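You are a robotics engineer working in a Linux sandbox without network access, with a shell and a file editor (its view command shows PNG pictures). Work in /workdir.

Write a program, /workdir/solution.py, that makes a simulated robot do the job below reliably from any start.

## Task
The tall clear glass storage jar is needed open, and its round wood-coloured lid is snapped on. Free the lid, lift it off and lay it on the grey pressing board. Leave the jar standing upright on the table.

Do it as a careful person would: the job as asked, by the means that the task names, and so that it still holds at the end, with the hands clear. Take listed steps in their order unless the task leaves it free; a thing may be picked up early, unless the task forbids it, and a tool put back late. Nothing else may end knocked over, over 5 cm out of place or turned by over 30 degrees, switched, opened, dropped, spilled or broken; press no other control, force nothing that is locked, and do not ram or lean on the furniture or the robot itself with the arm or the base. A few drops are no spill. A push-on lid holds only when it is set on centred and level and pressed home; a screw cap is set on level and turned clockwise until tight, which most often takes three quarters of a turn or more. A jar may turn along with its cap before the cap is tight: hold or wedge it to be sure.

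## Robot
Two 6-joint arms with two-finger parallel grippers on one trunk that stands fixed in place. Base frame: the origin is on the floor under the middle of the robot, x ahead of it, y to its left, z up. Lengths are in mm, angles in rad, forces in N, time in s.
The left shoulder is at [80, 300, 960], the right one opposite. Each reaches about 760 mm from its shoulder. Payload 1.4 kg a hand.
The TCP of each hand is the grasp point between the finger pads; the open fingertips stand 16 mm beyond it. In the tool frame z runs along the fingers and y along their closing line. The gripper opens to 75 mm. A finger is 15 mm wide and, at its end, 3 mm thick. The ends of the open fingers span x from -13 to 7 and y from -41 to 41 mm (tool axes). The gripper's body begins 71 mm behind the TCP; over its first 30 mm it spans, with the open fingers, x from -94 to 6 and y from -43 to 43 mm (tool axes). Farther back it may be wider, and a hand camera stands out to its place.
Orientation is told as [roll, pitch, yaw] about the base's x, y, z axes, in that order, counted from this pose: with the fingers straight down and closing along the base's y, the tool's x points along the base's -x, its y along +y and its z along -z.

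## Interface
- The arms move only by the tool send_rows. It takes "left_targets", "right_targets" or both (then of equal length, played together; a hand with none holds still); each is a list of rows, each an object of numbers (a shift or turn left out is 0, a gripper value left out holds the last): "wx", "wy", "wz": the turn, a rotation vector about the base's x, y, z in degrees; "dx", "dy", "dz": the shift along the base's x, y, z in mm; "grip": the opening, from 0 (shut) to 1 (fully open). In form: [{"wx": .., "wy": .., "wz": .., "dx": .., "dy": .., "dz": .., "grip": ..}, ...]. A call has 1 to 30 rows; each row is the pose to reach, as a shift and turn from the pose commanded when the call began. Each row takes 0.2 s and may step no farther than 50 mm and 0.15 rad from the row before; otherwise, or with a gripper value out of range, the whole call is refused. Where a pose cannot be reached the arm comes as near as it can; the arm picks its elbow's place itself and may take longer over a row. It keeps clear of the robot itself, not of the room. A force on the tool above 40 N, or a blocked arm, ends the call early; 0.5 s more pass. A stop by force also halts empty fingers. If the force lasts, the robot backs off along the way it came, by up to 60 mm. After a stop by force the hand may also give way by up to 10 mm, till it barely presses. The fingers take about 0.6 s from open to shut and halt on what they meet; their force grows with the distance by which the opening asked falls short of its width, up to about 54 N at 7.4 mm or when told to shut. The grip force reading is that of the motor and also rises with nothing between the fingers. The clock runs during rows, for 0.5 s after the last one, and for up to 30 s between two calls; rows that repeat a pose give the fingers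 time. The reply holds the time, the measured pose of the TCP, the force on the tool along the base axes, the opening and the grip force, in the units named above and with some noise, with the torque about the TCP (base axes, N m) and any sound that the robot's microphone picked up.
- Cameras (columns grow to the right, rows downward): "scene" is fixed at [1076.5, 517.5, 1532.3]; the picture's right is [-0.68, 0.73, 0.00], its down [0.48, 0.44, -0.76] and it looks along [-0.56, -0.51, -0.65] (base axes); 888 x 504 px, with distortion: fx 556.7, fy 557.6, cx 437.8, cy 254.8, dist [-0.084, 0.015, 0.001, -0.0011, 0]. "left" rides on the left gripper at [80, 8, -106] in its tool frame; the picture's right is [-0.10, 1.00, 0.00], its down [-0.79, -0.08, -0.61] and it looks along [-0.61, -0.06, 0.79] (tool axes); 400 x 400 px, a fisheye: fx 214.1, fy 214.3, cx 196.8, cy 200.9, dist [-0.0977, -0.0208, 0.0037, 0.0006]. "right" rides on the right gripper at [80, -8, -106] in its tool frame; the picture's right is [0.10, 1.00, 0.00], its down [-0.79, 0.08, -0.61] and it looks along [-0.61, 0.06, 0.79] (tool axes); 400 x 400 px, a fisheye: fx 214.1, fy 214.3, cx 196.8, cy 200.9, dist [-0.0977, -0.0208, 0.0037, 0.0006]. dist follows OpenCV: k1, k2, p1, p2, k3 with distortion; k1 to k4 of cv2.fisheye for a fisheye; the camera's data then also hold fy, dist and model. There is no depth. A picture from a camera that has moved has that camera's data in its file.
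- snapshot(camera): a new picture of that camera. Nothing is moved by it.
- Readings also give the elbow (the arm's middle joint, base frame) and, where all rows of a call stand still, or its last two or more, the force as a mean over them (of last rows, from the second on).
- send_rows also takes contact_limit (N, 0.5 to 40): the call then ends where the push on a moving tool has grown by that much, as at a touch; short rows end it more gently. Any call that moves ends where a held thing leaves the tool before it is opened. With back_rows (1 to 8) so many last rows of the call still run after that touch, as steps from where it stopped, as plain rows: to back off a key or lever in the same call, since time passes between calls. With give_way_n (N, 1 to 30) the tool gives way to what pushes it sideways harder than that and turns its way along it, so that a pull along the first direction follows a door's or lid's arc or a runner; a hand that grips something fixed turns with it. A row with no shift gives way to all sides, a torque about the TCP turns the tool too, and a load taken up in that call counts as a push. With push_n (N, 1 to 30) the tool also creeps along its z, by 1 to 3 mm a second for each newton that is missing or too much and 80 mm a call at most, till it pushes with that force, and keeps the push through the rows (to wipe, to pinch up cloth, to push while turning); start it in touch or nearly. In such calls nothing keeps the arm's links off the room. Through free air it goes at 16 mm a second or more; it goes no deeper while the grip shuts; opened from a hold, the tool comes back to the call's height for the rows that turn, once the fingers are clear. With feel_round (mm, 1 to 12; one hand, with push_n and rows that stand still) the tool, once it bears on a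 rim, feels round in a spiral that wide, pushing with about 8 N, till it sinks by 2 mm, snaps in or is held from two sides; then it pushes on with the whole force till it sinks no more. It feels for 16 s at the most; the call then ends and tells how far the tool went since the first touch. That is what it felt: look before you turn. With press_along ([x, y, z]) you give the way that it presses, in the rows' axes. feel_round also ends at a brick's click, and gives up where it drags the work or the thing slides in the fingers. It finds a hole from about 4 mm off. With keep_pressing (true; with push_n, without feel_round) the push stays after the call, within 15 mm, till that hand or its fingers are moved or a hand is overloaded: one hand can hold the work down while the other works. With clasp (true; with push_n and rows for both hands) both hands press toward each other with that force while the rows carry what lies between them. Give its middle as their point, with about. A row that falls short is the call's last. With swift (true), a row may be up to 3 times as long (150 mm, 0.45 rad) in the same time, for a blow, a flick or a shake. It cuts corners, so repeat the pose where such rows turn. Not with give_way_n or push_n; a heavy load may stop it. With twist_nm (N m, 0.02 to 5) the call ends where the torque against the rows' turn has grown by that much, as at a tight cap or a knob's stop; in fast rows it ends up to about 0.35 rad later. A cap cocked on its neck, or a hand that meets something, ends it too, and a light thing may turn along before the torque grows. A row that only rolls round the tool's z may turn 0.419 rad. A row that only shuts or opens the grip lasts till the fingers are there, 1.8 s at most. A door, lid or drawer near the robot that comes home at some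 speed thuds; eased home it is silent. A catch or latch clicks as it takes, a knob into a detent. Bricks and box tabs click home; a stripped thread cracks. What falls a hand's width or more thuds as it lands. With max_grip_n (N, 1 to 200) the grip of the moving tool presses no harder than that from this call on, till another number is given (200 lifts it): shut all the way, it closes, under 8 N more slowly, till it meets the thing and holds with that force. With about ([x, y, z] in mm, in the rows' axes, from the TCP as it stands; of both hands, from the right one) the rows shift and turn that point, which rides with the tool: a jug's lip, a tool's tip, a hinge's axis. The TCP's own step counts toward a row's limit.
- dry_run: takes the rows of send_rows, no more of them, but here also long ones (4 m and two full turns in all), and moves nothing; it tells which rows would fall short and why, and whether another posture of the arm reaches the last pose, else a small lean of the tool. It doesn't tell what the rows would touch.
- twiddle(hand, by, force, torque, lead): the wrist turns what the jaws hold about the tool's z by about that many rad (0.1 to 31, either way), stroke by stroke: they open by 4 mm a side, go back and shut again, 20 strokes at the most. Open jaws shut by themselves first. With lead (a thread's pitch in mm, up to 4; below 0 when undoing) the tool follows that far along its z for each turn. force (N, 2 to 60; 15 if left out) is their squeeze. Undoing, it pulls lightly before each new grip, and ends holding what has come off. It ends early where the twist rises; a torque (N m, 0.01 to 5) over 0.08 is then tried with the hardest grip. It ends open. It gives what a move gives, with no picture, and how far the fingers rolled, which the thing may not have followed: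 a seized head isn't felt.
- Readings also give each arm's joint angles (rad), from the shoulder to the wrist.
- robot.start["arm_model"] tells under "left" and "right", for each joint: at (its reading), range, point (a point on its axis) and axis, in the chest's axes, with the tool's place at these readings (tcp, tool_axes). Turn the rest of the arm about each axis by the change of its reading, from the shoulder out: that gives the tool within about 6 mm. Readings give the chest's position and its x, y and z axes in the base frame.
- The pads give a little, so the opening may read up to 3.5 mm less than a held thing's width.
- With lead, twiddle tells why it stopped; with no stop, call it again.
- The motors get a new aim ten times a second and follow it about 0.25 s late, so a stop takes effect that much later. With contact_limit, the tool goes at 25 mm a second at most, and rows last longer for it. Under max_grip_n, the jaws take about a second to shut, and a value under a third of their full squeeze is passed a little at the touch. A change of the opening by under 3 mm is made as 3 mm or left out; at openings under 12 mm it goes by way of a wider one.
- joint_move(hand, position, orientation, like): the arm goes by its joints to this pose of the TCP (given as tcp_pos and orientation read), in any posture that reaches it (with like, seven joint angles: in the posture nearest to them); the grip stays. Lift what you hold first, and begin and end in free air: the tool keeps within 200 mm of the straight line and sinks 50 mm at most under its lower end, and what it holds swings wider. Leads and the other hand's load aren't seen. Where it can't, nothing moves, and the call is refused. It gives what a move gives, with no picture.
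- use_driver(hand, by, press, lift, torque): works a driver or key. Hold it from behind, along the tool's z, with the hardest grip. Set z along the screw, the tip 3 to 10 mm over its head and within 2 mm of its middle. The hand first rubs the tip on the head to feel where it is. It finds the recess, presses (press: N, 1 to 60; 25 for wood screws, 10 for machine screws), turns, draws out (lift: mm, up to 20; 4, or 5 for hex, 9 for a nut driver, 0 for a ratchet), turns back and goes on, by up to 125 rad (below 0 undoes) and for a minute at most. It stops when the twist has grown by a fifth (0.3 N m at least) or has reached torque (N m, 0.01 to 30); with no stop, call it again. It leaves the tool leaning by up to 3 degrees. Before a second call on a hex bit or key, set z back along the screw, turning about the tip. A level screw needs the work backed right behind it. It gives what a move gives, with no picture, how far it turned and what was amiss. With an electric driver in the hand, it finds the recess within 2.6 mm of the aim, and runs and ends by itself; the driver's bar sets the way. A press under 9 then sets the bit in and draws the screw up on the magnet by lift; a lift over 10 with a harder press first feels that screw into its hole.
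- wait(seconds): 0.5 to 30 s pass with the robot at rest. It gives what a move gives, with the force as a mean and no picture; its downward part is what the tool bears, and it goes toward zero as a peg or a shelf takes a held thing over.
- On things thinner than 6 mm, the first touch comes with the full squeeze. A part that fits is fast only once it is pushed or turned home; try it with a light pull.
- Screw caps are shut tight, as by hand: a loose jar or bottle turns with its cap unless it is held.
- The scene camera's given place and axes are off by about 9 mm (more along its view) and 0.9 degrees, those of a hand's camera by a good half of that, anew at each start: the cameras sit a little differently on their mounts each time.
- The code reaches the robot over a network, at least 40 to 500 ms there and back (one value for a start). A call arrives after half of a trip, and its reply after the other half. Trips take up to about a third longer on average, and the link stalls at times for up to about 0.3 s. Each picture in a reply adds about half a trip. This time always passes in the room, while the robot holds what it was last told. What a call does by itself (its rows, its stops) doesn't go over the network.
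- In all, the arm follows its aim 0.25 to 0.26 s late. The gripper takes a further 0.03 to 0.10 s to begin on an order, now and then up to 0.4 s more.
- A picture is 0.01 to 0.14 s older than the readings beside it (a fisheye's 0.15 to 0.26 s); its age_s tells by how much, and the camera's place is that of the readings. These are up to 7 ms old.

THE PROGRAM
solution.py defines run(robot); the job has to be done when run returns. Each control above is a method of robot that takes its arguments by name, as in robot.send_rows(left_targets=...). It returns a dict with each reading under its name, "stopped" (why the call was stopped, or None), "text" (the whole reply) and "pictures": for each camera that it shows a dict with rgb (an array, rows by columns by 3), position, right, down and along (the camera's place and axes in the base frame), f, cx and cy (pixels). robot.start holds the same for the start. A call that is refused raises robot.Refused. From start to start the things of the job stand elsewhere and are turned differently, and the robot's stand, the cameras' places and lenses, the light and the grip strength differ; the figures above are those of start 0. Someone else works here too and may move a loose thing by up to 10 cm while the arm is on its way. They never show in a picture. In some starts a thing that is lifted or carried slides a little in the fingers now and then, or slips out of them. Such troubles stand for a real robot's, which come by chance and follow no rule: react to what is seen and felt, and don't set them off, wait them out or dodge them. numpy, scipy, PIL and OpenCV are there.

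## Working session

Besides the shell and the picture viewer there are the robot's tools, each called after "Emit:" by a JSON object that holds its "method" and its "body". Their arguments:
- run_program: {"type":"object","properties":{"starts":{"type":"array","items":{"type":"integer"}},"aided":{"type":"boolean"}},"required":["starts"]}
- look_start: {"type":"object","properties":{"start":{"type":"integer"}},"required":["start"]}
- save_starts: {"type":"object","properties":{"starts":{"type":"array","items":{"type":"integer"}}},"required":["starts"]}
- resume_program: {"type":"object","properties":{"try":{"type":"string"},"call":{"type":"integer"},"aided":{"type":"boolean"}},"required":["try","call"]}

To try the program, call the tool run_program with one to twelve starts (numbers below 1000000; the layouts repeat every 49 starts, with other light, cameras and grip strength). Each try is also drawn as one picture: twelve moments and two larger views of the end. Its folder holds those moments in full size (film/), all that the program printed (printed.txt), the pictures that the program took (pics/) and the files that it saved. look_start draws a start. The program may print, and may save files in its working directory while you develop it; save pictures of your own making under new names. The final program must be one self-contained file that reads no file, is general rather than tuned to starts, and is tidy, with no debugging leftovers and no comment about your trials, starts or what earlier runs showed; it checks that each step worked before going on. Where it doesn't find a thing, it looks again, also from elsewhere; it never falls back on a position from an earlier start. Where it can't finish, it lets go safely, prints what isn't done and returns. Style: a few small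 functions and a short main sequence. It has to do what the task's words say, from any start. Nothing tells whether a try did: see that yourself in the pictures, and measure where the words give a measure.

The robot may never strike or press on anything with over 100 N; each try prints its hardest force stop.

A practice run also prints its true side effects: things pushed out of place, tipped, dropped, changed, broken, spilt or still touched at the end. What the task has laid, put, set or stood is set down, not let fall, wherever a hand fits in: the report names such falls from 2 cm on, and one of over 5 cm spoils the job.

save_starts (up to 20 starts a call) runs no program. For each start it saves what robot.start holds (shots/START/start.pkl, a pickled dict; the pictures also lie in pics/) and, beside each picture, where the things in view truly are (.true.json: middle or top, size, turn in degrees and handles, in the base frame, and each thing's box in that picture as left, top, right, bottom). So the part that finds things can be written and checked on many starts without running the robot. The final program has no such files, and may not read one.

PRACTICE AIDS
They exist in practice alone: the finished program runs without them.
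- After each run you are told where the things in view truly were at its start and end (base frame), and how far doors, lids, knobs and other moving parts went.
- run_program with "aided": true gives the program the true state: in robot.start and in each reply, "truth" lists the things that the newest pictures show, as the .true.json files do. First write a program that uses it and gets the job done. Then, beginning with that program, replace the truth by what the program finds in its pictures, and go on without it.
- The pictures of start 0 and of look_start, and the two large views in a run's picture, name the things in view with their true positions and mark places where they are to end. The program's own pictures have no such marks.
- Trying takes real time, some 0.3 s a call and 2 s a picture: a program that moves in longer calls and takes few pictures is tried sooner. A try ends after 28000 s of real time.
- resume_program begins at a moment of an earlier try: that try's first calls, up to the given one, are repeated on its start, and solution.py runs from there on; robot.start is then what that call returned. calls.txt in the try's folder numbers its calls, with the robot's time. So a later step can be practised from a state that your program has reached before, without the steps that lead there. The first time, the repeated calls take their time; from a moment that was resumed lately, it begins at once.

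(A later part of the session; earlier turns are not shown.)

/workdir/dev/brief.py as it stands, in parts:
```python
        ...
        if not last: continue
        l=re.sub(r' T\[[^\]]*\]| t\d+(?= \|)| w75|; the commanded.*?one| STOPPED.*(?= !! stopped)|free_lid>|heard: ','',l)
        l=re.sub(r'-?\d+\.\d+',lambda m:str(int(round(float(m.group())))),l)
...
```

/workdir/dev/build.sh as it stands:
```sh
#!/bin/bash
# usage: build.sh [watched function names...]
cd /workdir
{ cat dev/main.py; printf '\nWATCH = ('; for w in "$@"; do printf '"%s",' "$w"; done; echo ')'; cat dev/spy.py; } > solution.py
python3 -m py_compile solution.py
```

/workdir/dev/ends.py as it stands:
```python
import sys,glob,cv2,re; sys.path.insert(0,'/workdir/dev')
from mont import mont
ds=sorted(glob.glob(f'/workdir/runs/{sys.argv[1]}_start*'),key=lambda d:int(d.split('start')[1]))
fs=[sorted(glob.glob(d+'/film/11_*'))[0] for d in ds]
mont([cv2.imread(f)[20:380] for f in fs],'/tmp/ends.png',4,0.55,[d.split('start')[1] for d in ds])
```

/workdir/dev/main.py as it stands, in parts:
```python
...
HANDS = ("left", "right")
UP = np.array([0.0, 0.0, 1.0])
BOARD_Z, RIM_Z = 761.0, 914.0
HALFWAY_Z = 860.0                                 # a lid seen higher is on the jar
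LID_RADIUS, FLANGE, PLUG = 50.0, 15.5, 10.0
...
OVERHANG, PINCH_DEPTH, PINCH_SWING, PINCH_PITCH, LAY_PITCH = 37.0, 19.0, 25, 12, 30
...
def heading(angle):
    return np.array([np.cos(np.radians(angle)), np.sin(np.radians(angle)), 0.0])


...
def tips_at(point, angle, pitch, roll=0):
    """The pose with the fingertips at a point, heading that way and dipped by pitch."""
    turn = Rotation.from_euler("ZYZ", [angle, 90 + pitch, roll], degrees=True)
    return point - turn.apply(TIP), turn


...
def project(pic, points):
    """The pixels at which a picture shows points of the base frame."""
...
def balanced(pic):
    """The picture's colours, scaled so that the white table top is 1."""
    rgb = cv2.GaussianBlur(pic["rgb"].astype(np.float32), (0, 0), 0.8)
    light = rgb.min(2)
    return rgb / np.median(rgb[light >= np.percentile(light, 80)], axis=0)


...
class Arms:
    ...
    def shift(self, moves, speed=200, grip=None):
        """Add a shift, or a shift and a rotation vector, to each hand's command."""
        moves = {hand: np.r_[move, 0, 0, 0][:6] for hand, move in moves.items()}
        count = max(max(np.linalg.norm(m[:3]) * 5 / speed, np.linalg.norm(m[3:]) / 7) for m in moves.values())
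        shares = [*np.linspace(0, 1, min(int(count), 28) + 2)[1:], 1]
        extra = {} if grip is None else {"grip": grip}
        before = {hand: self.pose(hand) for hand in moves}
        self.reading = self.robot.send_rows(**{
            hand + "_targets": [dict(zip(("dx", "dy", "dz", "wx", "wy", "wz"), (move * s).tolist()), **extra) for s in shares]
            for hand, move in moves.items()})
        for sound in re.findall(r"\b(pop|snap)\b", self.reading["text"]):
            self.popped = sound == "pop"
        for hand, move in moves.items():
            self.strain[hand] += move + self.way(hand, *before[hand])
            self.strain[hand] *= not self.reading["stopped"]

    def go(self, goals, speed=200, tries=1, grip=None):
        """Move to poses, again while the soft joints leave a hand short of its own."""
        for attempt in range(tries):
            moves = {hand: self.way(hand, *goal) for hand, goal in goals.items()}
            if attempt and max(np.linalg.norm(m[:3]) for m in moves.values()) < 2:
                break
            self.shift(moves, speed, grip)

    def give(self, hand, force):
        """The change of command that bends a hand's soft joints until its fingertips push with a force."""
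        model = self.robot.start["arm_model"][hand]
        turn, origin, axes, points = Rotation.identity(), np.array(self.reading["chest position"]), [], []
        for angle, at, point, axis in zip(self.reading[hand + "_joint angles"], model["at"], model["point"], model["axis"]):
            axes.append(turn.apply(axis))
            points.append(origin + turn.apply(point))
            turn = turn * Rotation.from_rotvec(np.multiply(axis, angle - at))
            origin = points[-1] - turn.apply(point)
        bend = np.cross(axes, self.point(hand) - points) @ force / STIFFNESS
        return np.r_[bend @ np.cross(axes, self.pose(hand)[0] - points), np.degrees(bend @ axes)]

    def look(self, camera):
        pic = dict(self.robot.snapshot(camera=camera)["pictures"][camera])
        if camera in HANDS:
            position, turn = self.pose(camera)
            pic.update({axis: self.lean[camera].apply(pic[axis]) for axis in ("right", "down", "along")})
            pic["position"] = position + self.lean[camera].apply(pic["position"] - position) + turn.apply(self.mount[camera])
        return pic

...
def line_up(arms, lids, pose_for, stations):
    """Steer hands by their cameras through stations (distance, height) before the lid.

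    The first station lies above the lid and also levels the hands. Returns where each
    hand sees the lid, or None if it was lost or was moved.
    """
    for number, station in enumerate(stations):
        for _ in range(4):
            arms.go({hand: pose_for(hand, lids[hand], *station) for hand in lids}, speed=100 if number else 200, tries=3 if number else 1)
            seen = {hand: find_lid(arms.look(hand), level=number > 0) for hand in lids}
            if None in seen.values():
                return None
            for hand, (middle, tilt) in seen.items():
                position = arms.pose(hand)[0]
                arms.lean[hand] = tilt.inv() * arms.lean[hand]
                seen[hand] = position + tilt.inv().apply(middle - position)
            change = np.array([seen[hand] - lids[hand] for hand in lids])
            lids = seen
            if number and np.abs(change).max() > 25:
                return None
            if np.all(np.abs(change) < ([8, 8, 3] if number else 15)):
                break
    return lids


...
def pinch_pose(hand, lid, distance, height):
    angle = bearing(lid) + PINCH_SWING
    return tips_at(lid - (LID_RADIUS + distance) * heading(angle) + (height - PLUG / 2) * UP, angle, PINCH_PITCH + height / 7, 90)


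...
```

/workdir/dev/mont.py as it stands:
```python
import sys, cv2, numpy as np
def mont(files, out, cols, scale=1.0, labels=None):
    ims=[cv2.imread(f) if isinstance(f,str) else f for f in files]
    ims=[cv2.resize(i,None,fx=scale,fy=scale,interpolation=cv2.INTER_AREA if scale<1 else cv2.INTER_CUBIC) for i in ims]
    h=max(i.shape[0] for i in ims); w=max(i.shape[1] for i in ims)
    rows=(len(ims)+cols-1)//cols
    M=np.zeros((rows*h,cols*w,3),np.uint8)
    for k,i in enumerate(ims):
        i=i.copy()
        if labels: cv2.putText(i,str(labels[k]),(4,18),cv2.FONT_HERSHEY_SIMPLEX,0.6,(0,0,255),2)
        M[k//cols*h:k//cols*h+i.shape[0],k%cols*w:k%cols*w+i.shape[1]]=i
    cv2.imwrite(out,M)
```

```bash
cd /workdir && grep -v 'clasp>go\|line_up>go\|park' runs/034_start21/trace.txt | sed 's/open_jar>//; s/free_lid>//; s/ | l d.*F\(\[[^]]*\]\).* | r d.*F\(\[[^]]*\]\) T[^w]*w75/ \1 \2/; s/(array//; s/array//' | cut -c1-140 | sed -n 1,66p; echo; grep -v 'clasp>go\|line_up>go\|park' runs/035_start37/trace.txt | sed 's/open_jar>//; s/(array//; s/array//' | cut -c1-120 | sed -n 1,14p
```

```text
3 calibrate SNAP left gla[463 -182 832] t0 lid[459 -178 923] t14
4 calibrate SNAP right gla[463 -182 832] t0 lid[459 -178 923] t14
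5 search SNAP scene gla[463 -182 832] t0 lid[459 -178 923] t14
6 search SNAP scene gla[463 -182 832] t0 lid[459 -178 923] t14
        lid None
7 search SNAP left gla[463 -182 832] t0 lid[459 -178 923] t14
        lid None
8 search SNAP right gla[463 -182 832] t0 lid[459 -178 923] t14
        lid None
11 search SNAP scene gla[463 -182 832] t0 lid[459 -178 923] t14
        lid None
12 search SNAP left gla[463 -182 832] t0 lid[459 -178 923] t14
        lid ([ 477. , -177.3,  953.3]), ([-0.,  0.]))
14 line_up SNAP left gla[463 -182 832] t0 lid[459 -178 923] t14
        lid ([ 455.1, -188.7,  947.9]), ([ 3.5, 10.2]))
15 line_up SNAP right gla[463 -182 832] t0 lid[459 -178 923] t14
        lid ([ 462.3, -178.2,  930. ]), ([10.6,  9.8]))
17 line_up SNAP left gla[463 -182 832] t0 lid[459 -178 923] t14
        lid ([ 474.2, -196.4,  957.9]), ([0.8, 0.4]))
18 line_up SNAP right gla[463 -182 832] t0 lid[459 -178 923] t14
        lid ([ 476.5, -198.7,  914. ]), ([-1. ,  0.4]))
22 line_up SNAP left gla[463 -182 832] t0 lid[460 -179 923] t9
        lid ([ 458.9, -189.2,  950.4]), ([-0. , -4.6]))
23 line_up SNAP right gla[463 -182 832] t0 lid[460 -179 923] t9
        lid ([ 462.6, -180.3,  917.3]), ([-0. , -3.7]))
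27 line_up SNAP left gla[463 -182 832] t0 lid[460 -179 923] t9
        lid ([ 457.6, -188.5,  952.4]), ([ 0., -0.]))
28 line_up SNAP right gla[463 -182 832] t0 lid[460 -179 923] t9
        lid ([ 460.9, -180.1,  922.8]), ([-0., -1.]))
31 line_up SNAP left gla[463 -182 832] t0 lid[460 -179 923] t9
        lid ([ 458.9, -188.8,  952.9]), ([ 0., -0.]))
32 line_up SNAP right gla[463 -182 832] t0 lid[460 -179 923] t9
        lid ([ 462.1, -180.4,  922.7]), ([-0., -0.]))
41 clasp t86 [0 2 3] [1 -3 -2] !! stops so far: 1
42 pull t88 [-6 7 -3] [-1 -2 -1] !! stops so far: 1 => gla[463 -171 836] t7 lid[458 -158 926] t5
44 pull t89 [-6 8 -4] [0 -3 0] !! stops so far: 1 => gla[462 -172 836] t7 lid[458 -159 926] t6
46 pull t91 [-6 8 -4] [-1 -2 -1] !! stops so far: 1 => gla[463 -174 835] t5 lid[458 -163 925] t6
48 carry t92 [5 -2 4] [0 -2 0] !! stops so far: 1 => gla[466 -172 834] t3 lid[465 -164 924] t10
50 unclasp t93 [-3 2 0] [-4 1 0] !! stops so far: 1 => gla[466 -172 834] t3 lid[466 -165 924] t10
52 unclasp t95 [5 -6 2] [-5 4 -1] !! stops so far: 1 => gla[463 -176 832] t0 lid[461 -172 922] t10
54 lid_has_moved SNAP left gla[463 -176 832] t0 lid[461 -172 922] t10
        lid ([ 459.2, -181.2,  949.1]), ([-0., -0.]))
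55 lid_has_moved SNAP right gla[463 -176 832] t0 lid[461 -172 922] t10
        lid ([ 462.9, -179.2,  919.9]), ([-0., -0.]))
58 search SNAP scene gla[463 -176 832] t0 lid[461 -172 922] t10
59 search SNAP scene gla[463 -176 832] t0 lid[461 -172 922] t10
        lid ([ 477.1, -158.1,  939.9]), ([0., 0.]))
61 line_up SNAP left gla[463 -176 832] t0 lid[461 -172 922] t10
        lid ([ 464.1, -188.2,  958.8]), ([-1.3, -0.8]))
62 line_up SNAP right gla[463 -176 832] t0 lid[461 -172 922] t10
        lid ([ 472.9, -190.7,  915.6]), ([-0.5, -0.4]))
64 line_up SNAP left gla[463 -176 832] t0 lid[461 -172 922] t10
        lid ([ 468.5, -186.9,  953.9]), ([0.8, 0.8]))
65 line_up SNAP right gla[463 -176 832] t0 lid[461 -172 922] t10
        lid ([ 469.7, -190.8,  915. ]), ([-0.2,  0.4]))
68 line_up SNAP left gla[463 -176 832] t0 lid[461 -172 922] t10
        lid ([ 457.6, -182.7,  949.3]), ([ 0., -0.]))
69 line_up SNAP right gla[463 -176 832] t0 lid[461 -172 922] t10
        lid ([ 467.8, -163.1,  916.9]), ([-0., -0.]))
72 search SNAP scene gla[463 -176 832] t0 lid[461 -172 922] t10
73 search SNAP scene gla[463 -176 832] t0 lid[461 -172 922] t10
        lid ([ 489.2, -143. ,  948.8]), ([0., 0.]))
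75 line_up SNAP left gla[463 -176 832] t0 lid[461 -172 922] t10
        lid ([ 464.3, -188.6,  958.2]), ([-0.9, -0.9]))
76 line_up SNAP right gla[463 -176 832] t0 lid[461 -172 922] t10
        lid ([ 473.3, -188.4,  916.3]), ([ 0.6, -0.2]))

3 calibrate SNAP left gla[461 -156 832] t0 lid[454 -154 924] t23
4 calibrate SNAP right gla[461 -156 832] t0 lid[454 -154 924] t23
5 search SNAP scene gla[461 -156 832] t0 lid[454 -154 924] t23
6 search SNAP scene gla[461 -156 832] t0 lid[454 -154 924] t23
        lid ([ 476.6, -146.1,  935.7]), ([0., 0.]))
8 free_lid>line_up SNAP left gla[461 -156 832] t0 lid[454 -154 924] t23
        lid None
9 free_lid>line_up SNAP right gla[461 -156 832] t0 lid[454 -154 924] t23
        lid None
12 search SNAP scene gla[461 -156 832] t0 lid[454 -154 924] t23
13 search SNAP scene gla[461 -156 832] t0 lid[454 -154 924] t23
        lid ([ 478.6, -144.6,  937.6]), ([0., 0.]))
15 free_lid>line_up SNAP left gla[461 -156 832] t0 lid[454 -154 924] t23
        lid None
```

```bash
cd /workdir && python3 - <<'E'
s=open('dev/main.py').read()
def rep(a,b):
    global s
    assert s.count(a)==1,a
    s=s.replace(a,b)
rep('''        self.reading = self.robot.send_rows(**{
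            hand + "_targets": [dict(zip(("dx", "dy", "dz", "wx", "wy", "wz"), (move * s).tolist()), **extra) for s in shares]
            for hand, move in moves.items()})
''','''        self.reading = self.robot.send_rows(**{
            hand + "_targets": [dict(zip(ROW_KEYS, (move * share).tolist()), **extra) for share in shares]
            for hand, move in moves.items()})
''')
rep('''UP = np.array([0.0, 0.0, 1.0])
''','''ROW_KEYS = ("dx", "dy", "dz", "wx", "wy", "wz")
UP = np.array([0.0, 0.0, 1.0])
''')
rep('''        for angle, at, point, axis in zip(self.reading[hand + "_joint angles"], model["at"], model["point"], model["axis"]):
''','''        angles = np.subtract(self.reading[hand + "_joint angles"], model["at"])
        for angle, point, axis in zip(angles, model["point"], model["axis"]):
''')
rep("np.multiply(axis, angle - at)","np.multiply(axis, angle)")
rep('''            pic["position"] = position + self.lean[camera].apply(pic["position"] - position) + turn.apply(self.mount[camera])
''','''            boom = self.lean[camera].apply(pic["position"] - position)
            pic["position"] = position + boom + turn.apply(self.mount[camera])
''')
rep('''            arms.go({hand: pose_for(hand, lids[hand], *station) for hand in lids}, speed=100 if number else 200, tries=3 if number else 1)
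''','''            goals = {hand: pose_for(hand, lids[hand], *station) for hand in lids}
            arms.go(goals, speed=100 if number else 200, tries=3 if number else 1)
''')
rep('''    return tips_at(lid - (LID_RADIUS + distance) * heading(angle) + (height - PLUG / 2) * UP, angle, PINCH_PITCH + height / 7, 90)
''','''    point = lid - (LID_RADIUS + distance) * heading(angle) + (height - PLUG / 2) * UP
    return tips_at(point, angle, PINCH_PITCH + height / 7, 90)
''')
open('dev/main.py','w').write(s)
E
awk '{ if (length($0)>120) print FILENAME": "FNR": "length($0) }' dev/main.py; python3 -m pyflakes dev/main.py 2>&1 | head; dev/build.sh
```

```text
python3.13: No module named pyflakes
```

Emit:
{"method": "run_program", "body": {"starts": [160,161,163,164,165,166,167,169,170,171,172,173]}}

```text
start 160: the program ran to its end; ended at 116 s after 75 calls; force stops 0; side effects: none; picture: runs/036_start160/film.png
truly, at the start (base frame, mm): glass storage jar middle [477.0, -92.0, 832.0], turned -34.0 degrees; pressing board top [751.0, 194.0, 761.0], turned -93.0 degrees; lid middle [477.0, -92.0, 917.0], turned -34.0 degrees
truly, at the end (base frame, mm): glass storage jar middle [477.0, -91.0, 832.0], turned -34.0 degrees; pressing board top [751.0, 194.0, 761.0], turned -93.0 degrees
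truly, parts that move: accessory drawer slides from 0 (shut) to 56 (open) mm: 0 at the start, 0 to 0 on the way, 0 at the end; presser foot slides from 0 (shut) to 9 (open) mm: 1 at the start, 1 to 1 on the way, 1 at the end; iron heat dial turns from 0 (shut) to 270 (open) degrees: 0 at the start, 0 to 0 on the way, 0 at the end
The jar is open and its lid lies on the board.

start 161: the program ran to its end; ended at 100 s after 78 calls; force stops 0; side effects: none; picture: runs/036_start161/film.png
truly, at the start (base frame, mm): glass storage jar middle [437.0, -43.0, 832.0], turned -116.0 degrees; pressing board top [688.0, 103.0, 761.0], turned -95.0 degrees; lid middle [437.0, -43.0, 917.0], turned -116.0 degrees
truly, at the end (base frame, mm): glass storage jar middle [438.0, -42.0, 832.0], turned -116.0 degrees; pressing board top [688.0, 103.0, 761.0], turned -95.0 degrees
truly, parts that move: accessory drawer slides from 0 (shut) to 56 (open) mm: 0 at the start, 0 to 0 on the way, 0 at the end; iron heat dial turns from 0 (shut) to 270 (open) degrees: 0 at the start, 0 to 0 on the way, 0 at the end
The jar is open and its lid lies on the board.

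start 163: the program ran to its end; ended at 132 s after 87 calls; force stops 0; side effects: none; picture: runs/036_start163/film.png
truly, at the start (base frame, mm): glass storage jar middle [396.0, 78.0, 832.0], turned 36.0 degrees; pressing board top [749.0, 153.0, 761.0], turned 0.0 degrees; lid middle [396.0, 78.0, 917.0], turned 36.0 degrees
truly, at the end (base frame, mm): glass storage jar middle [397.0, 78.0, 832.0], turned 34.0 degrees; pressing board top [749.0, 153.0, 761.0], turned 0.0 degrees
truly, parts that move: iron heat dial turns from 0 (shut) to 270 (open) degrees: 0 at the start, 0 to 0 on the way, 0 at the end; spray bottle trigger turns from 0 (shut) to 20 (open) degrees: -0 at the start, -0 to -0 on the way, -0 at the end
The jar is open and its lid lies on the board.

start 164: the program ran to its end; ended at 88 s after 73 calls; force stops 0; side effects: none; picture: runs/036_start164/film.png
truly, at the start (base frame, mm): glass storage jar middle [448.0, -139.0, 832.0], turned 151.0 degrees; pressing board top [663.0, 176.0, 761.0], turned 175.0 degrees; lid middle [448.0, -139.0, 917.0], turned 151.0 degrees
truly, at the end (base frame, mm): glass storage jar middle [448.0, -137.0, 832.0], turned 150.0 degrees; pressing board top [663.0, 176.0, 761.0], turned 175.0 degrees
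truly, parts that move: accessory drawer slides from 0 (shut) to 56 (open) mm: 0 at the start, 0 to 0 on the way, 0 at the end; presser foot slides from 0 (shut) to 9 (open) mm: 1 at the start, 1 to 1 on the way, 1 at the end; iron heat dial turns from 0 (shut) to 270 (open) degrees: 0 at the start, 0 to 0 on the way, 0 at the end
The jar is open and its lid lies on the board.

start 165: the program ran to its end; ended at 113 s after 77 calls; force stops 0; side effects: none; picture: runs/036_start165/film.png
truly, at the start (base frame, mm): glass storage jar middle [362.0, 67.0, 832.0], turned 10.0 degrees; pressing board top [679.0, 202.0, 761.0], turned 179.0 degrees; lid middle [362.0, 67.0, 917.0], turned 10.0 degrees
truly, at the end (base frame, mm): glass storage jar middle [365.0, 67.0, 832.0], turned 11.0 degrees; pressing board top [679.0, 202.0, 761.0], turned 179.0 degrees; lid middle [633.0, 230.0, 775.0], turned 21.0 degrees; accessory drawer middle [636.0, -367.0, 778.0], slid to 0.0 (shut 0.0, open 56.0)
truly, parts that move: speed slider slides from 0 (shut) to 42 (open) mm: 0 at the start, 0 to 0 on the way, 0 at the end; accessory drawer slides from 0 (shut) to 56 (open) mm: 0 at the start, 0 to 0 on the way, 0 at the end; iron heat dial turns from 0 (shut) to 270 (open) degrees: 0 at the start, 0 to 0 on the way, 0 at the end; spray bottle trigger turns from 0 (shut) to 20 (open) degrees: -0 at the start, -0 to -0 on the way, -0 at the end
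The jar is open and its lid lies on the board.

start 166: the program ran to its end; ended at 95 s after 74 calls; force stops 0; side effects: none; picture: runs/036_start166/film.png
truly, at the start (base frame, mm): glass storage jar middle [379.0, 66.0, 832.0], turned 122.0 degrees; pressing board top [689.0, 192.0, 761.0], turned 81.0 degrees; lid middle [379.0, 66.0, 917.0], turned 122.0 degrees; accessory drawer middle [636.0, -367.0, 778.0], slid to 0.0 (shut 0.0, open 56.0); lower basket panel middle [714.0, -257.0, 821.0], its own corners [[596.0, -160.0, 789.0], [602.0, -364.0, 832.0], [835.0, -356.0, 837.0], [803.0, -214.0, 770.0]], 89% lying open; upper basket panel middle [714.0, -256.0, 822.0], its own corners [[596.0, -159.0, 789.0], [602.0, -363.0, 833.0], [835.0, -354.0, 839.0], [807.0, -208.0, 762.0]], 89% lying open; start and stop button middle [717.0, -390.0, 936.0], slid to -0.0 (shut 0.0, open 2.0); needle up and down button middle [709.0, -387.0, 989.0], slid to -0.0 (shut 0.0, open 2.0); speed slider middle [703.0, -444.0, 1004.0], slid to 0.0 (shut 0.0, open 42.0); presser foot middle [755.0, -349.0, 852.0], slid to 1.0 (shut 0.0, open 9.0); presser foot lever middle [775.0, -406.0, 890.0], turned to -0.0 degrees (shut 0.0, open 46.0); sewing machine middle [707.0, -463.0, 920.0], turned -90.0 degrees; stitch length dial middle [665.0, -611.0, 900.0], turned to 60.0 degrees (shut 0.0, open 120.0); stitch dial middle [683.0, -611.0, 984.0], turned to 0.0 degrees (shut 0.0, open 120.0)
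truly, at the end (base frame, mm): glass storage jar middle [380.0, 66.0, 832.0], turned 122.0 degrees; pressing board top [689.0, 192.0, 761.0], turned 81.0 degrees; accessory drawer middle [636.0, -367.0, 778.0], slid to 0.0 (shut 0.0, open 56.0)
truly, parts that move: accessory drawer slides from 0 (shut) to 56 (open) mm: 0 at the start, 0 to 0 on the way, 0 at the end; start and stop button slides from 0 (shut) to 2 (open) mm: -0 at the start, -0 to -0 on the way, -0 at the end; needle up and down button slides from 0 (shut) to 2 (open) mm: -0 at the start, -0 to -0 on the way, -0 at the end; speed slider slides from 0 (shut) to 42 (open) mm: 0 at the start, 0 to 0 on the way, 0 at the end; presser foot slides from 0 (shut) to 9 (open) mm: 1 at the start, 1 to 1 on the way, 1 at the end; presser foot lever turns from 0 (shut) to 46 (open) degrees: -0 at the start, -0 to -0 on the way, -0 at the end; stitch length dial turns from 0 (shut) to 120 (open) degrees: 60 at the start, 60 to 60 on the way, 60 at the end; stitch dial turns from 0 (shut) to 120 (open) degrees: 0 at the start, 0 to 0 on the way, 0 at the end
The jar is open and its lid lies on the board.

start 167: the program ran to its end; ended at 96 s after 73 calls; force stops 0; side effects: none; picture: runs/036_start167/film.png
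truly, at the start (base frame, mm): glass storage jar middle [490.0, -116.0, 832.0], turned 170.0 degrees; pressing board top [740.0, 104.0, 761.0], turned -88.0 degrees; lid middle [490.0, -116.0, 917.0], turned 170.0 degrees
truly, at the end (base frame, mm): glass storage jar middle [491.0, -115.0, 832.0], turned 169.0 degrees; pressing board top [740.0, 104.0, 761.0], turned -88.0 degrees
truly, parts that move: accessory drawer slides from 0 (shut) to 56 (open) mm: 0 at the start, 0 to 0 on the way, 0 at the end; iron heat dial turns from 0 (shut) to 270 (open) degrees: 0 at the start, 0 to 0 on the way, 0 at the end; spray bottle trigger turns from 0 (shut) to 20 (open) degrees: -0 at the start, -0 to -0 on the way, -0 at the end
The jar is open and its lid lies on the board.

start 169: the program ran to its end; ended at 88 s after 80 calls; force stops 0; side effects: none; picture: runs/036_start169/film.png
truly, at the start (base frame, mm): glass storage jar middle [507.0, 46.0, 832.0], turned 156.0 degrees; pressing board top [760.0, 160.0, 761.0], turned -90.0 degrees; lid middle [507.0, 46.0, 917.0], turned 156.0 degrees
truly, at the end (base frame, mm): glass storage jar middle [508.0, 46.0, 832.0], turned 156.0 degrees; pressing board top [760.0, 160.0, 761.0], turned -90.0 degrees
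truly, parts that move: iron heat dial turns from 0 (shut) to 270 (open) degrees: 0 at the start, 0 to 0 on the way, 0 at the end; spray bottle trigger turns from 0 (shut) to 20 (open) degrees: -0 at the start, -0 to -0 on the way, -0 at the end
The jar is open and its lid lies on the board.

start 170: the program ran to its end; ended at 87 s after 73 calls; force stops 0; side effects: none; picture: runs/036_start170/film.png
truly, at the start (base frame, mm): glass storage jar middle [568.0, -51.0, 832.0], turned 131.0 degrees; pressing board top [816.0, 86.0, 761.0], turned -90.0 degrees; lid middle [568.0, -51.0, 917.0], turned 131.0 degrees
truly, at the end (base frame, mm): glass storage jar middle [569.0, -50.0, 832.0], turned 130.0 degrees; pressing board top [816.0, 86.0, 761.0], turned -90.0 degrees
truly, parts that move: accessory drawer slides from 0 (shut) to 56 (open) mm: 0 at the start, 0 to 0 on the way, 0 at the end; iron heat dial turns from 0 (shut) to 270 (open) degrees: 0 at the start, 0 to 0 on the way, 0 at the end; spray bottle trigger turns from 0 (shut) to 20 (open) degrees: -0 at the start, -0 to -0 on the way, -0 at the end
The jar is open and its lid lies on the board.

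start 171: the program ran to its end; ended at 120 s after 77 calls; force stops 0; side effects: none; picture: runs/036_start171/film.png
truly, at the start (base frame, mm): glass storage jar middle [525.0, 58.0, 832.0], turned 126.0 degrees; pressing board top [810.0, 110.0, 761.0], turned -90.0 degrees; lid middle [525.0, 58.0, 917.0], turned 126.0 degrees
truly, at the end (base frame, mm): glass storage jar middle [526.0, 57.0, 832.0], turned 125.0 degrees; pressing board top [810.0, 110.0, 761.0], turned -90.0 degrees
truly, parts that move: iron heat dial turns from 0 (shut) to 270 (open) degrees: 0 at the start, 0 to 0 on the way, 0 at the end; spray bottle trigger turns from 0 (shut) to 20 (open) degrees: -0 at the start, -0 to -0 on the way, -0 at the end
The jar is open and its lid lies on the board.

start 172: the program ran to its end; ended at 83 s after 74 calls; force stops 0; side effects: none; picture: runs/036_start172/film.png
truly, at the start (base frame, mm): glass storage jar middle [421.0, 15.0, 832.0], turned 10.0 degrees; pressing board top [729.0, 142.0, 761.0], turned -85.0 degrees; lid middle [421.0, 15.0, 917.0], turned 10.0 degrees
truly, at the end (base frame, mm): glass storage jar middle [423.0, 15.0, 832.0], turned 10.0 degrees; pressing board top [729.0, 142.0, 761.0], turned -85.0 degrees
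truly, parts that move: iron heat dial turns from 0 (shut) to 270 (open) degrees: 0 at the start, 0 to 0 on the way, 0 at the end; spray bottle trigger turns from 0 (shut) to 20 (open) degrees: -0 at the start, -0 to -0 on the way, -0 at the end
The jar is open and its lid lies on the board.

start 173: the program ran to its end; ended at 89 s after 76 calls; force stops 0; side effects: none; picture: runs/036_start173/film.png
truly, at the start (base frame, mm): glass storage jar middle [388.0, -94.0, 832.0], turned 24.0 degrees; pressing board top [677.0, 105.0, 761.0], turned 76.0 degrees; lid middle [388.0, -94.0, 917.0], turned 24.0 degrees
truly, at the end (base frame, mm): glass storage jar middle [388.0, -93.0, 832.0], turned 23.0 degrees; pressing board top [677.0, 105.0, 761.0], turned 76.0 degrees
truly, parts that move: accessory drawer slides from 0 (shut) to 56 (open) mm: 0 at the start, 0 to 0 on the way, 0 at the end
The jar is open and its lid lies on the board.
```

```bash
cd /workdir && python3 dev/ends.py 036; python3 dev/sq.py 036 | cut -c1-90; grep -H '!! ' runs/036_*/trace.txt | grep -v 'heard: pop$' | sed 's/ | .*!!/ !!/' | cut -c1-200; cat runs/036_start163/trace.txt | sed 's/open_jar>//; s/ | .*//; s/(array//; s/array.*//' | grep -v 'clasp>\|carry\|touch' | paste -sd';' | tr -s ' ' | cut -c1-2500
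```

```text
start160 F 12 11 10P 10 8 9 9 7 9 8 9 | dz 0 -0 0 0 0 0 0 -1 -1 -0 -0 | T -4 -2 -1 -1 -1 -
start161 F 10 9 8P 8 8 8 6 6 8 8 7 | dz 0 -0 0 1 0 -0 -0 -0 1 0 0 | T -3 -2 1 -6 -0 -7 -7 
start163 F 12 10 9P 8 9 8 8 7 8 9 10 | dz 0 -0 -1 -1 -1 -1 -0 4 3 2 0 | T -1 0 5 2 1 -6 -2
start164 F 11 9 9P 9 10 9 10 8 7 9 12 | dz 0 1 2 2 2 -1 -3 -7 -4 1 0 | T 4 8 8 5 -3 6 0 4 
start165 F 12 11P 10 9 8 8 8 9 10 10 | dz 0 -0 -1 -1 -1 -0 1 1 1 1 | T -8 -2 2 -4 1 -6 2 8
start166 F 11 10 9P 9 8 8 8 8 8 7 9 | dz 0 -0 -0 -0 -1 -0 -0 -0 -1 -1 -0 | T -11 -8 6 2 6 
start167 F 12 11P 10 9 9 10 9 9 10 9 | dz 0 -0 0 0 0 -0 -1 -2 -2 -1 | T -6 -2 -1 -3 -4 -4 
start169 F 11 10 9P 10 10 10 9 8 8 9 8 | dz 0 -0 -1 -0 -0 -0 -1 -0 1 1 1 | T -4 -8 -6 0 -5
start170 F 10 9 9P 11 9 10 8 7 9 10 9 | dz 0 0 0 -0 0 0 0 0 0 0 1 | T -8 -10 -11 -10 -6 -7
start171 F 12 10P 10 10 10 10 7 8 8 9 | dz 0 -0 -1 -1 -0 -0 3 3 3 2 | T -12 -6 -8 -6 -6 -3
start172 F 10 9 8P 8 7 8 8 6 8 8 9 | dz 0 1 -0 0 -0 -0 0 0 -0 -0 -0 | T -6 -3 6 -0 1 -4 -3
start173 F 11 8 8P 10 9 7 7 7 8 9 8 | dz 0 -0 -0 0 0 0 0 -0 -0 0 0 | T -1 -4 6 -5 -2 0 -6 
1 park t1;2 park>go t3;3 calibrate SNAP left;4 calibrate SNAP right;5 search SNAP scene;6 search SNAP scene; lid ([455.3, 76.2, 973.3]), ;7 free_lid>line_up>go t10;8 free_lid>line_up SNAP left; lid ([396. , 85.6, 900.4]), ;9 free_lid>line_up SNAP right; lid ([391.1, 78.2, 925.3]), ;10 free_lid>line_up>go t12;11 free_lid>line_up SNAP left; lid ([400.8, 81.1, 906.2]), ;12 free_lid>line_up SNAP right; lid ([392.3, 76.9, 924.2]), ;13 free_lid>line_up>go t16;14 free_lid>line_up>go t17;15 free_lid>line_up>go t18;16 free_lid>line_up SNAP left; lid ([403.1, 77. , 905.3]), ;17 free_lid>line_up SNAP right; lid ([394.8, 82.2, 922.8]), ;25 free_lid>clasp t32;26 free_lid>pull t34;27 free_lid>pull t35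;36 free_lid>unclasp t49;37 free_lid>unclasp t51;38 free_lid>lid_has_moved SNAP left; lid ([375.3, 80.3, 914.8]), ;39 free_lid>lid_has_moved SNAP right; lid ([364.5, 83.6, 932.6]), ;40 park t54;41 park>go t57;42 search SNAP scene;43 search SNAP scene; lid ([425.9, 81. , 981.4]), ;44 take_lid>line_up>go t63;45 take_lid>line_up SNAP left; lid ([391. , 99.5, 940.2]), ;46 take_lid>line_up>go t65;47 take_lid>line_up SNAP left; lid ([384.2, 95.8, 930.9]), ;48 take_lid>line_up>go t68;49 take_lid>line_up>go t69;50 take_lid>line_up SNAP left; lid ([384.8, 91.7, 926. ]), ;51 take_lid>line_up>go t71;52 take_lid>line_up>go t72;53 take_lid>line_up SNAP left; lid ([372.1, 95.3, 927.6]), ;54 take_lid>line_up>go t74;55 take_lid>line_up>go t76;56 take_lid>line_up>go t77;57 take_lid>line_up SNAP left; lid ([383.3, 92.3, 927.2]), ;58 take_lid>line_up>go t79;59 take_lid>line_up>go t80;60 take_lid>line_up SNAP left; lid ([382.8, 93.2, 926. ]), ;61 take_lid>go t83;62 take_lid t85;63 take_lid t88;64 bring_lid>go t92;65 bring_lid SNAP scene;66 bring_lid>go t95;78 lay_lid t113;83 lay_lid t121;84 lay_lid t123;85 park t126;86 park>go t131;87 search SNAP scene; lid ([700. , 171.5, 795.9]), 
```

View /tmp/ends.png

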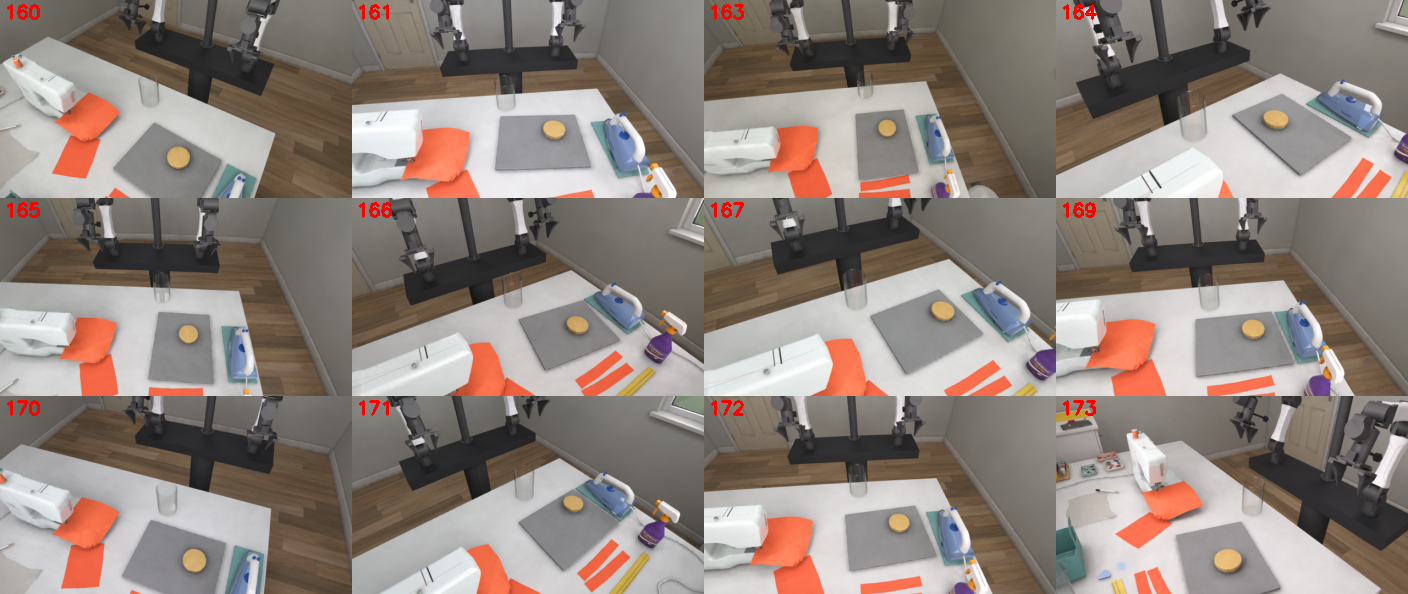

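```bash
cd /workdir && cat > dev/fitview.py <<'E'
import sys,pickle,numpy as np,cv2
sys.path.insert(0,'/workdir/dev')
import main as M
from mont import mont
log=pickle.load(open(f'/workdir/runs/{sys.argv[1]}/log.pkl','rb'))
ims=[]
for k in map(int,sys.argv[2:]):
    l=log[k]; cam=l['kw']['camera']; pic=dict(l['used'],rgb=l['pictures'][cam]['rgb'])
    r,g,b=M.balanced(pic).transpose(2,0,1)
    wood=np.minimum(g-b-0.45*(r-g),3*(r-g)+0.5*(g-b))>np.minimum(0.097*(r+0.1),0.08)
    wood=cv2.morphologyEx(wood.astype(np.uint8),cv2.MORPH_OPEN,np.ones((5,5)))
    im=pic['rgb'][...,::-1].copy()
    cv2.drawContours(im,cv2.findContours(wood,cv2.RETR_EXTERNAL,cv2.CHAIN_APPROX_NONE)[0],-1,(255,0,0),1)
    if l['fit'] is not None:
        ring=np.array([50*M.heading(a) for a in range(0,360,6)])
        for s in (-1,1):
            for u,v in M.project(pic,l['fit'][0]+l['fit'][1].apply(ring+s*7.75*M.UP)): cv2.circle(im,(int(round(u)),int(round(v))),0,(0,0,255),-1)
    ims.append(im)
mont(ims,'/tmp/a.png',3,1.2,sys.argv[2:])
E
python3 dev/fitview.py 036_start163 50 53 57; sed -n '/^44 /,/^64 /p' runs/036_start163/trace.txt | cut -c1-150 | sed 's/open_jar>take_lid>//'
```

```text
44 line_up>go t63 | l d[-37.8 -201.5 -38.7] p[254 95.1 1013.9] F[0 0 3] T[2 10 -4] w75
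45 line_up SNAP left
        lid (array([391. ,  99.5, 940.2]), array([ 3.6, -3.2]))
46 line_up>go t65 | l d[24.1 6.6 10 ] p[276.6 106.1 1019.6] F[0 1 -1] T[0 -3 7] w75
47 line_up SNAP left
        lid (array([384.2,  95.8, 930.9]), array([0.4, 0.6]))
48 line_up>go t68 | l d[18.7 -6 -89.4] p[296.6 94.2 935.3] F[-1 -1 2] T[-2 7 -9] w75
49 line_up>go t69 | l d[-1.3 5.9 -5.1] p[296 101 929.8] F[-1 -1 3] T[2 3 -9] w75
50 line_up SNAP left
        lid (array([384.8,  91.7, 926. ]), array([-0.,  0.]))
51 line_up>go t71 | l d[-1 -3.7 -5.7] p[295 100.4 923.7] F[0 0 2] T[8 6 3] w75
52 line_up>go t72 | l d[0 -3.1 0.4] p[295.3 99.1 923.8] F[-1 2 2] T[5 -1 3] w75
53 line_up SNAP left
        lid (array([372.1,  95.3, 927.6]), array([-0.,  0.]))
54 line_up>go t74 | l d[-12.9 2.6 1.9] p[283.2 96.1 924.9] F[2 -1 -3] T[-3 3 -6] w75
55 line_up>go t76 | l d[-0.8 5.6 0.8] p[281.7 103.6 923.8] F[2 -1 -2] T[-4 0 -9] w75
56 line_up>go t77 | l d[0.7 -1.9 1.9] p[281.9 103.1 925.6] F[0 -1 -1] T[-2 8 -4] w75
57 line_up SNAP left
        lid (array([383.3,  92.3, 927.2]), array([-0.,  0.]))
58 line_up>go t79 | l d[11.7 -5.2 -0.3] p[291.5 100.2 926.8] F[-2 2 3] T[5 -2 7] w75
59 line_up>go t80 | l d[2.1 -2.3 -1.5] p[294.1 97.7 925.7] F[-2 2 3] T[1 1 4] w75
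60 line_up SNAP left
        lid (array([382.8,  93.2, 926. ]), array([-0.,  0.]))
61 go t83 | l d[42.6 -4.9 -1.5] p[336.6 93.1 924.3] F[-3 1 1] T[5 4 5] w75
62 open_jar>take_lid t85 | l d[0 0 0] p[337.7 90.6 926.6] F[-1 1 1] T[4 -7 -2] w25
63 open_jar>take_lid t88 | l d[0 0 70] p[336.9 92 988.4] F[1 0 -4] T[-1 0 -3] w25
64 bring_lid>go t92 | l d[312.1 100.2 20.1] p[645.7 192 1012.9] F[-5 1 -2] T[-1 -6 8] w25
```

View /tmp/a.png

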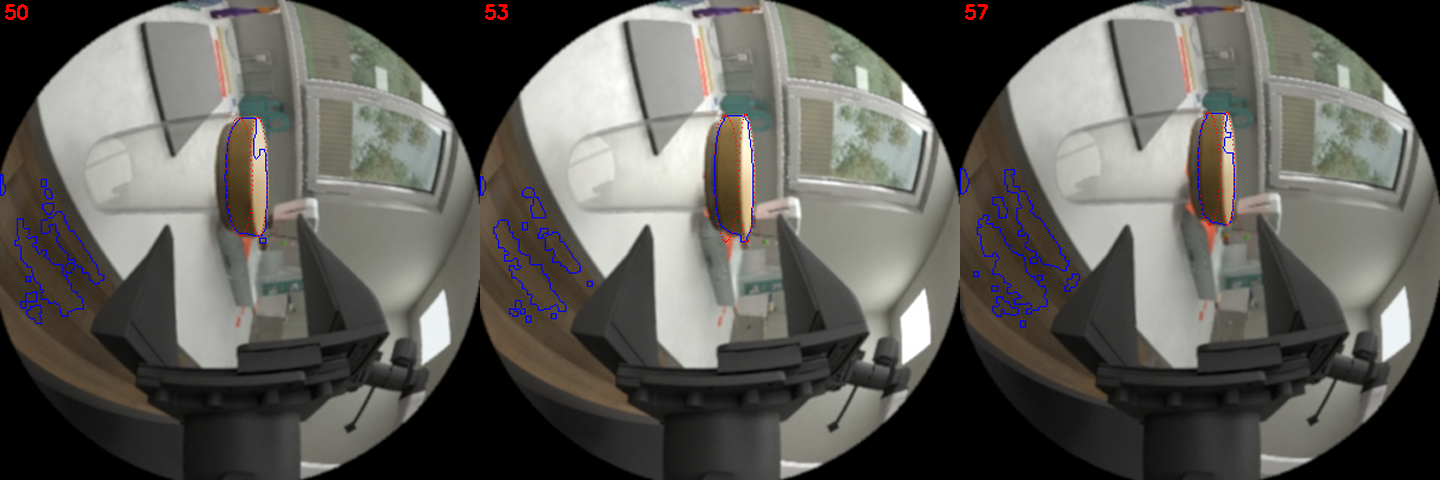

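```bash
cd /workdir && cat > dev/miss.py <<'E'

# the first pinch stops short; the board is first seen 100 mm off
_pp, _fb, _n = pinch_pose, find_board, {'pinch': 0, 'board': 0}
def pinch_pose(hand, lid, distance, height):
    if distance < 0:
        _n['pinch'] += 1
        if _n['pinch'] == 1: distance = 6
    return _pp(hand, lid, distance, height)
def find_board(pic):
    r = _fb(pic)
    if r and 'bring_lid' not in ''.join(f.name for f in _tb.extract_stack()):
        off = _n.setdefault('off', 100 * heading(r[0][0, 1] * 37 + pic['position'][0] * 10))
        if not _n['board']: print('board off', off.round()[:2], end='; ')
        _n['board'] += 1
        r = r[0] + off, r[1]
    return r
E
dev/build.sh && cat dev/miss.py >> solution.py && python3 -m py_compile solution.py
```

```text
(no output)
```

Emit:
{"method": "run_program", "body": {"starts": [174,175,176,178,179,180], "aided": true}}

```text
start 174: the program ran to its end; ended at 114 s after 82 calls; force stops 0; side effects: none; picture: runs/037_start174/film.png
truly, at the start (base frame, mm): glass storage jar middle [498.0, 81.0, 832.0], turned -54.0 degrees; pressing board top [760.0, 160.0, 761.0], turned -90.0 degrees; lid middle [498.0, 81.0, 917.0], turned -54.0 degrees; accessory drawer middle [686.0, -417.0, 778.0], slid to 0.0 (shut 0.0, open 56.0); upper basket panel middle [764.0, -306.0, 822.0], its own corners [[646.0, -209.0, 789.0], [652.0, -413.0, 833.0], [885.0, -404.0, 839.0], [857.0, -258.0, 762.0]], 89% lying open; reverse button middle [762.0, -437.0, 968.0], slid to -0.0 (shut 0.0, open 2.0); needle up and down button middle [759.0, -437.0, 989.0], slid to -0.0 (shut 0.0, open 2.0); presser foot middle [805.0, -399.0, 852.0], slid to 1.0 (shut 0.0, open 9.0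); speed slider middle [753.0, -494.0, 1004.0], slid to 0.0 (shut 0.0, open 42.0)
truly, at the end (base frame, mm): glass storage jar middle [499.0, 81.0, 832.0], turned -55.0 degrees; pressing board top [760.0, 160.0, 761.0], turned -90.0 degrees
truly, parts that move: accessory drawer slides from 0 (shut) to 56 (open) mm: 0 at the start, 0 to 0 on the way, 0 at the end; reverse button slides from 0 (shut) to 2 (open) mm: -0 at the start, -0 to -0 on the way, -0 at the end; needle up and down button slides from 0 (shut) to 2 (open) mm: -0 at the start, -0 to -0 on the way, -0 at the end; presser foot slides from 0 (shut) to 9 (open) mm: 1 at the start, 1 to 1 on the way, 1 at the end; speed slider slides from 0 (shut) to 42 (open) mm: 0 at the start, 0 to 0 on the way, 0 at the end; iron heat dial turns from 0 (shut) to 270 (open) degrees: 0 at the start, 0 to 0 on the way, 0 at the end; spray bottle trigger turns from 0 (shut) to 20 (open) degrees: -0 at the start, -0 to -0 on the way, -0 at the end
board off [-31. -95.]; The jar is open and its lid lies on the board.

start 175: the program ran to its end; ended at 122 s after 95 calls; force stops 0; side effects: none; picture: runs/037_start175/film.png
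truly, at the start (base frame, mm): glass storage jar middle [433.0, 2.0, 832.0], turned 85.0 degrees; pressing board top [728.0, 81.0, 761.0], turned 82.0 degrees; lid middle [433.0, 2.0, 917.0], turned 85.0 degrees
truly, at the end (base frame, mm): glass storage jar middle [435.0, 2.0, 832.0], turned 83.0 degrees; pressing board top [728.0, 81.0, 761.0], turned 82.0 degrees
truly, parts that move: iron heat dial turns from 0 (shut) to 270 (open) degrees: 0 at the start, 0 to 0 on the way, 0 at the end; spray bottle trigger turns from 0 (shut) to 20 (open) degrees: -0 at the start, -0 to -0 on the way, -0 at the end
board off [36. 93.]; The jar is open and its lid lies on the board.

start 176: the program ran to its end; ended at 149 s after 98 calls; force stops 0; side effects: none; picture: runs/037_start176/film.png
truly, at the start (base frame, mm): glass storage jar middle [488.0, -101.0, 832.0], turned 122.0 degrees; pressing board top [723.0, 141.0, 761.0], turned 180.0 degrees; lid middle [488.0, -101.0, 917.0], turned 122.0 degrees
truly, at the end (base frame, mm): glass storage jar middle [490.0, -101.0, 832.0], turned 122.0 degrees; pressing board top [723.0, 141.0, 761.0], turned 180.0 degrees
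truly, parts that move: accessory drawer slides from 0 (shut) to 56 (open) mm: 0 at the start, 0 to 0 on the way, 0 at the end; presser foot slides from 0 (shut) to 9 (open) mm: 1 at the start, 1 to 1 on the way, 1 at the end
board off [ 63. -78.]; The jar is open and its lid lies on the board.

start 178: the program ran to its end; ended at 113 s after 89 calls; force stops 0; side effects: none; picture: runs/037_start178/film.png
truly, at the start (base frame, mm): glass storage jar middle [511.0, -45.0, 832.0], turned 50.0 degrees; pressing board top [760.0, 160.0, 761.0], turned -90.0 degrees; lid middle [511.0, -45.0, 917.0], turned 50.0 degrees
truly, at the end (base frame, mm): glass storage jar middle [511.0, -42.0, 832.0], turned 48.0 degrees; pressing board top [760.0, 160.0, 761.0], turned -90.0 degrees
truly, parts that move: accessory drawer slides from 0 (shut) to 56 (open) mm: 0 at the start, 0 to 0 on the way, 0 at the end; presser foot slides from 0 (shut) to 9 (open) mm: 1 at the start, 1 to 1 on the way, 1 at the end; iron heat dial turns from 0 (shut) to 270 (open) degrees: 0 at the start, 0 to 0 on the way, 0 at the end; spray bottle trigger turns from 0 (shut) to 20 (open) degrees: -0 at the start, -0 to -0 on the way, -0 at the end
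board off [-95.  31.]; The jar is open and its lid lies on the board.

start 179: the program ran to its end; ended at 138 s after 98 calls; force stops 0; side effects: none; picture: runs/037_start179/film.png
truly, at the start (base frame, mm): glass storage jar middle [435.0, -14.0, 832.0], turned 27.0 degrees; pressing board top [728.0, 180.0, 761.0], turned -78.0 degrees; lid middle [435.0, -14.0, 917.0], turned 27.0 degrees
truly, at the end (base frame, mm): glass storage jar middle [435.0, -13.0, 832.0], turned 27.0 degrees; pressing board top [727.0, 180.0, 761.0], turned -79.0 degrees
truly, parts that move: accessory drawer slides from 0 (shut) to 56 (open) mm: 0 at the start, 0 to 0 on the way, 0 at the end; iron heat dial turns from 0 (shut) to 270 (open) degrees: 0 at the start, 0 to 0 on the way, 0 at the end
board off [ 59. -81.]; The jar is open and its lid lies on the board.

start 180: the program ran to its end; ended at 130 s after 91 calls; force stops 0; side effects: none; picture: runs/037_start180/film.png
truly, at the start (base frame, mm): glass storage jar middle [483.0, -1.0, 832.0], turned 11.0 degrees; pressing board top [710.0, 110.0, 761.0], turned -90.0 degrees; lid middle [483.0, -1.0, 917.0], turned 11.0 degrees
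truly, at the end (base frame, mm): glass storage jar middle [483.0, -1.0, 832.0], turned 11.0 degrees; pressing board top [710.0, 110.0, 761.0], turned -90.0 degrees
truly, parts that move: iron heat dial turns from 0 (shut) to 270 (open) degrees: 0 at the start, 0 to 0 on the way, 0 at the end; spray bottle trigger turns from 0 (shut) to 20 (open) degrees: -0 at the start, -0 to -0 on the way, -0 at the end
board off [16. 99.]; The jar is open and its lid lies on the board.
```

```bash
cd /workdir && python3 dev/ends.py 037; for s in 174 175 176 178 179 180; do echo -n "$s: "; grep 'take_lid t\|bring_lid>go\|!! [^h]' runs/037_start$s/trace.txt | sed 's/open_jar>//; s/ | l d.*p\(\[[^]]*\]\).* w/ \1 w/' | paste -sd';' | cut -c1-420; done
```

```text
174: 46 take_lid t57 [395.3 80.5 930.6] w0;47 take_lid t59 [395.2 80.6 994.6] w0;61 take_lid t78 [422.3 77.3 934.7] w25;62 take_lid t81 [420.1 80 987.3] w25;63 bring_lid>go t84 [686.4 163.5 1016.4] w25;65 bring_lid>go t87 [689.3 164.7 856.5] w25
175: 51 take_lid t57 [350.9 17.7 919.5] w0;52 take_lid t60 [351.3 18.5 983.7] w0;69 take_lid t81 [377.8 11 925 ] w25;70 take_lid t83 [376.9 15.4 983.8] w25;71 bring_lid>go t88 [698.8 188.9 1015.2] w25;73 bring_lid>go t89 [678.4 146.6 997.3] w24;74 bring_lid>go t91 [676.4 141.6 868 ] w24
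176: 55 take_lid t75 [390.5 -71.9 933.8] w0;56 take_lid t78 [390.4 -71.5 993.3] w0;76 take_lid t108 [416.4 -85.3 939.3] w24;77 take_lid t110 [415 -80.7 986.9] w24;78 bring_lid>go t114 [656.4 76.1 1020.5] w24;80 bring_lid>go t117 [661.4 71.8 858 ] w24
178: 51 take_lid t57 [415.6 -16.5 923.5] w0;52 take_lid t59 [416.5 -16.9 982.7] w0;66 take_lid t77 [441.1 -23.1 925.2] w25;67 take_lid t79 [438.7 -20.5 980.5] w25;68 bring_lid>go t82 [593.7 209.6 1016 ] w24;70 bring_lid>go t85 [690 235.5 1009.5] w24;71 bring_lid>go t87 [693.9 236.4 859.7] w24
179: 58 take_lid t74 [342.2 13.9 927.9] w0;59 take_lid t76 [342.8 14.3 992 ] w0;75 take_lid t100 [370.8 0.7 934.5] w25;76 take_lid t102 [368.7 4.2 988.9] w25;77 bring_lid>go t106 [645.2 151 1015.8] w24;79 bring_lid>go t109 [652.4 150.3 856.2] w24
180: 50 take_lid t63 [397.7 15.7 916.9] w0;51 take_lid t66 [398 16.4 980 ] w0;67 take_lid t89 [426.5 8 923.3] w25;68 take_lid t91 [424.2 12.3 977 ] w24;69 bring_lid>go t95 [659.3 280.1 1015.9] w24;71 bring_lid>go t97 [648.1 191.6 1012.2] w24;72 bring_lid>go t100 [645.5 192.8 854.3] w24
```

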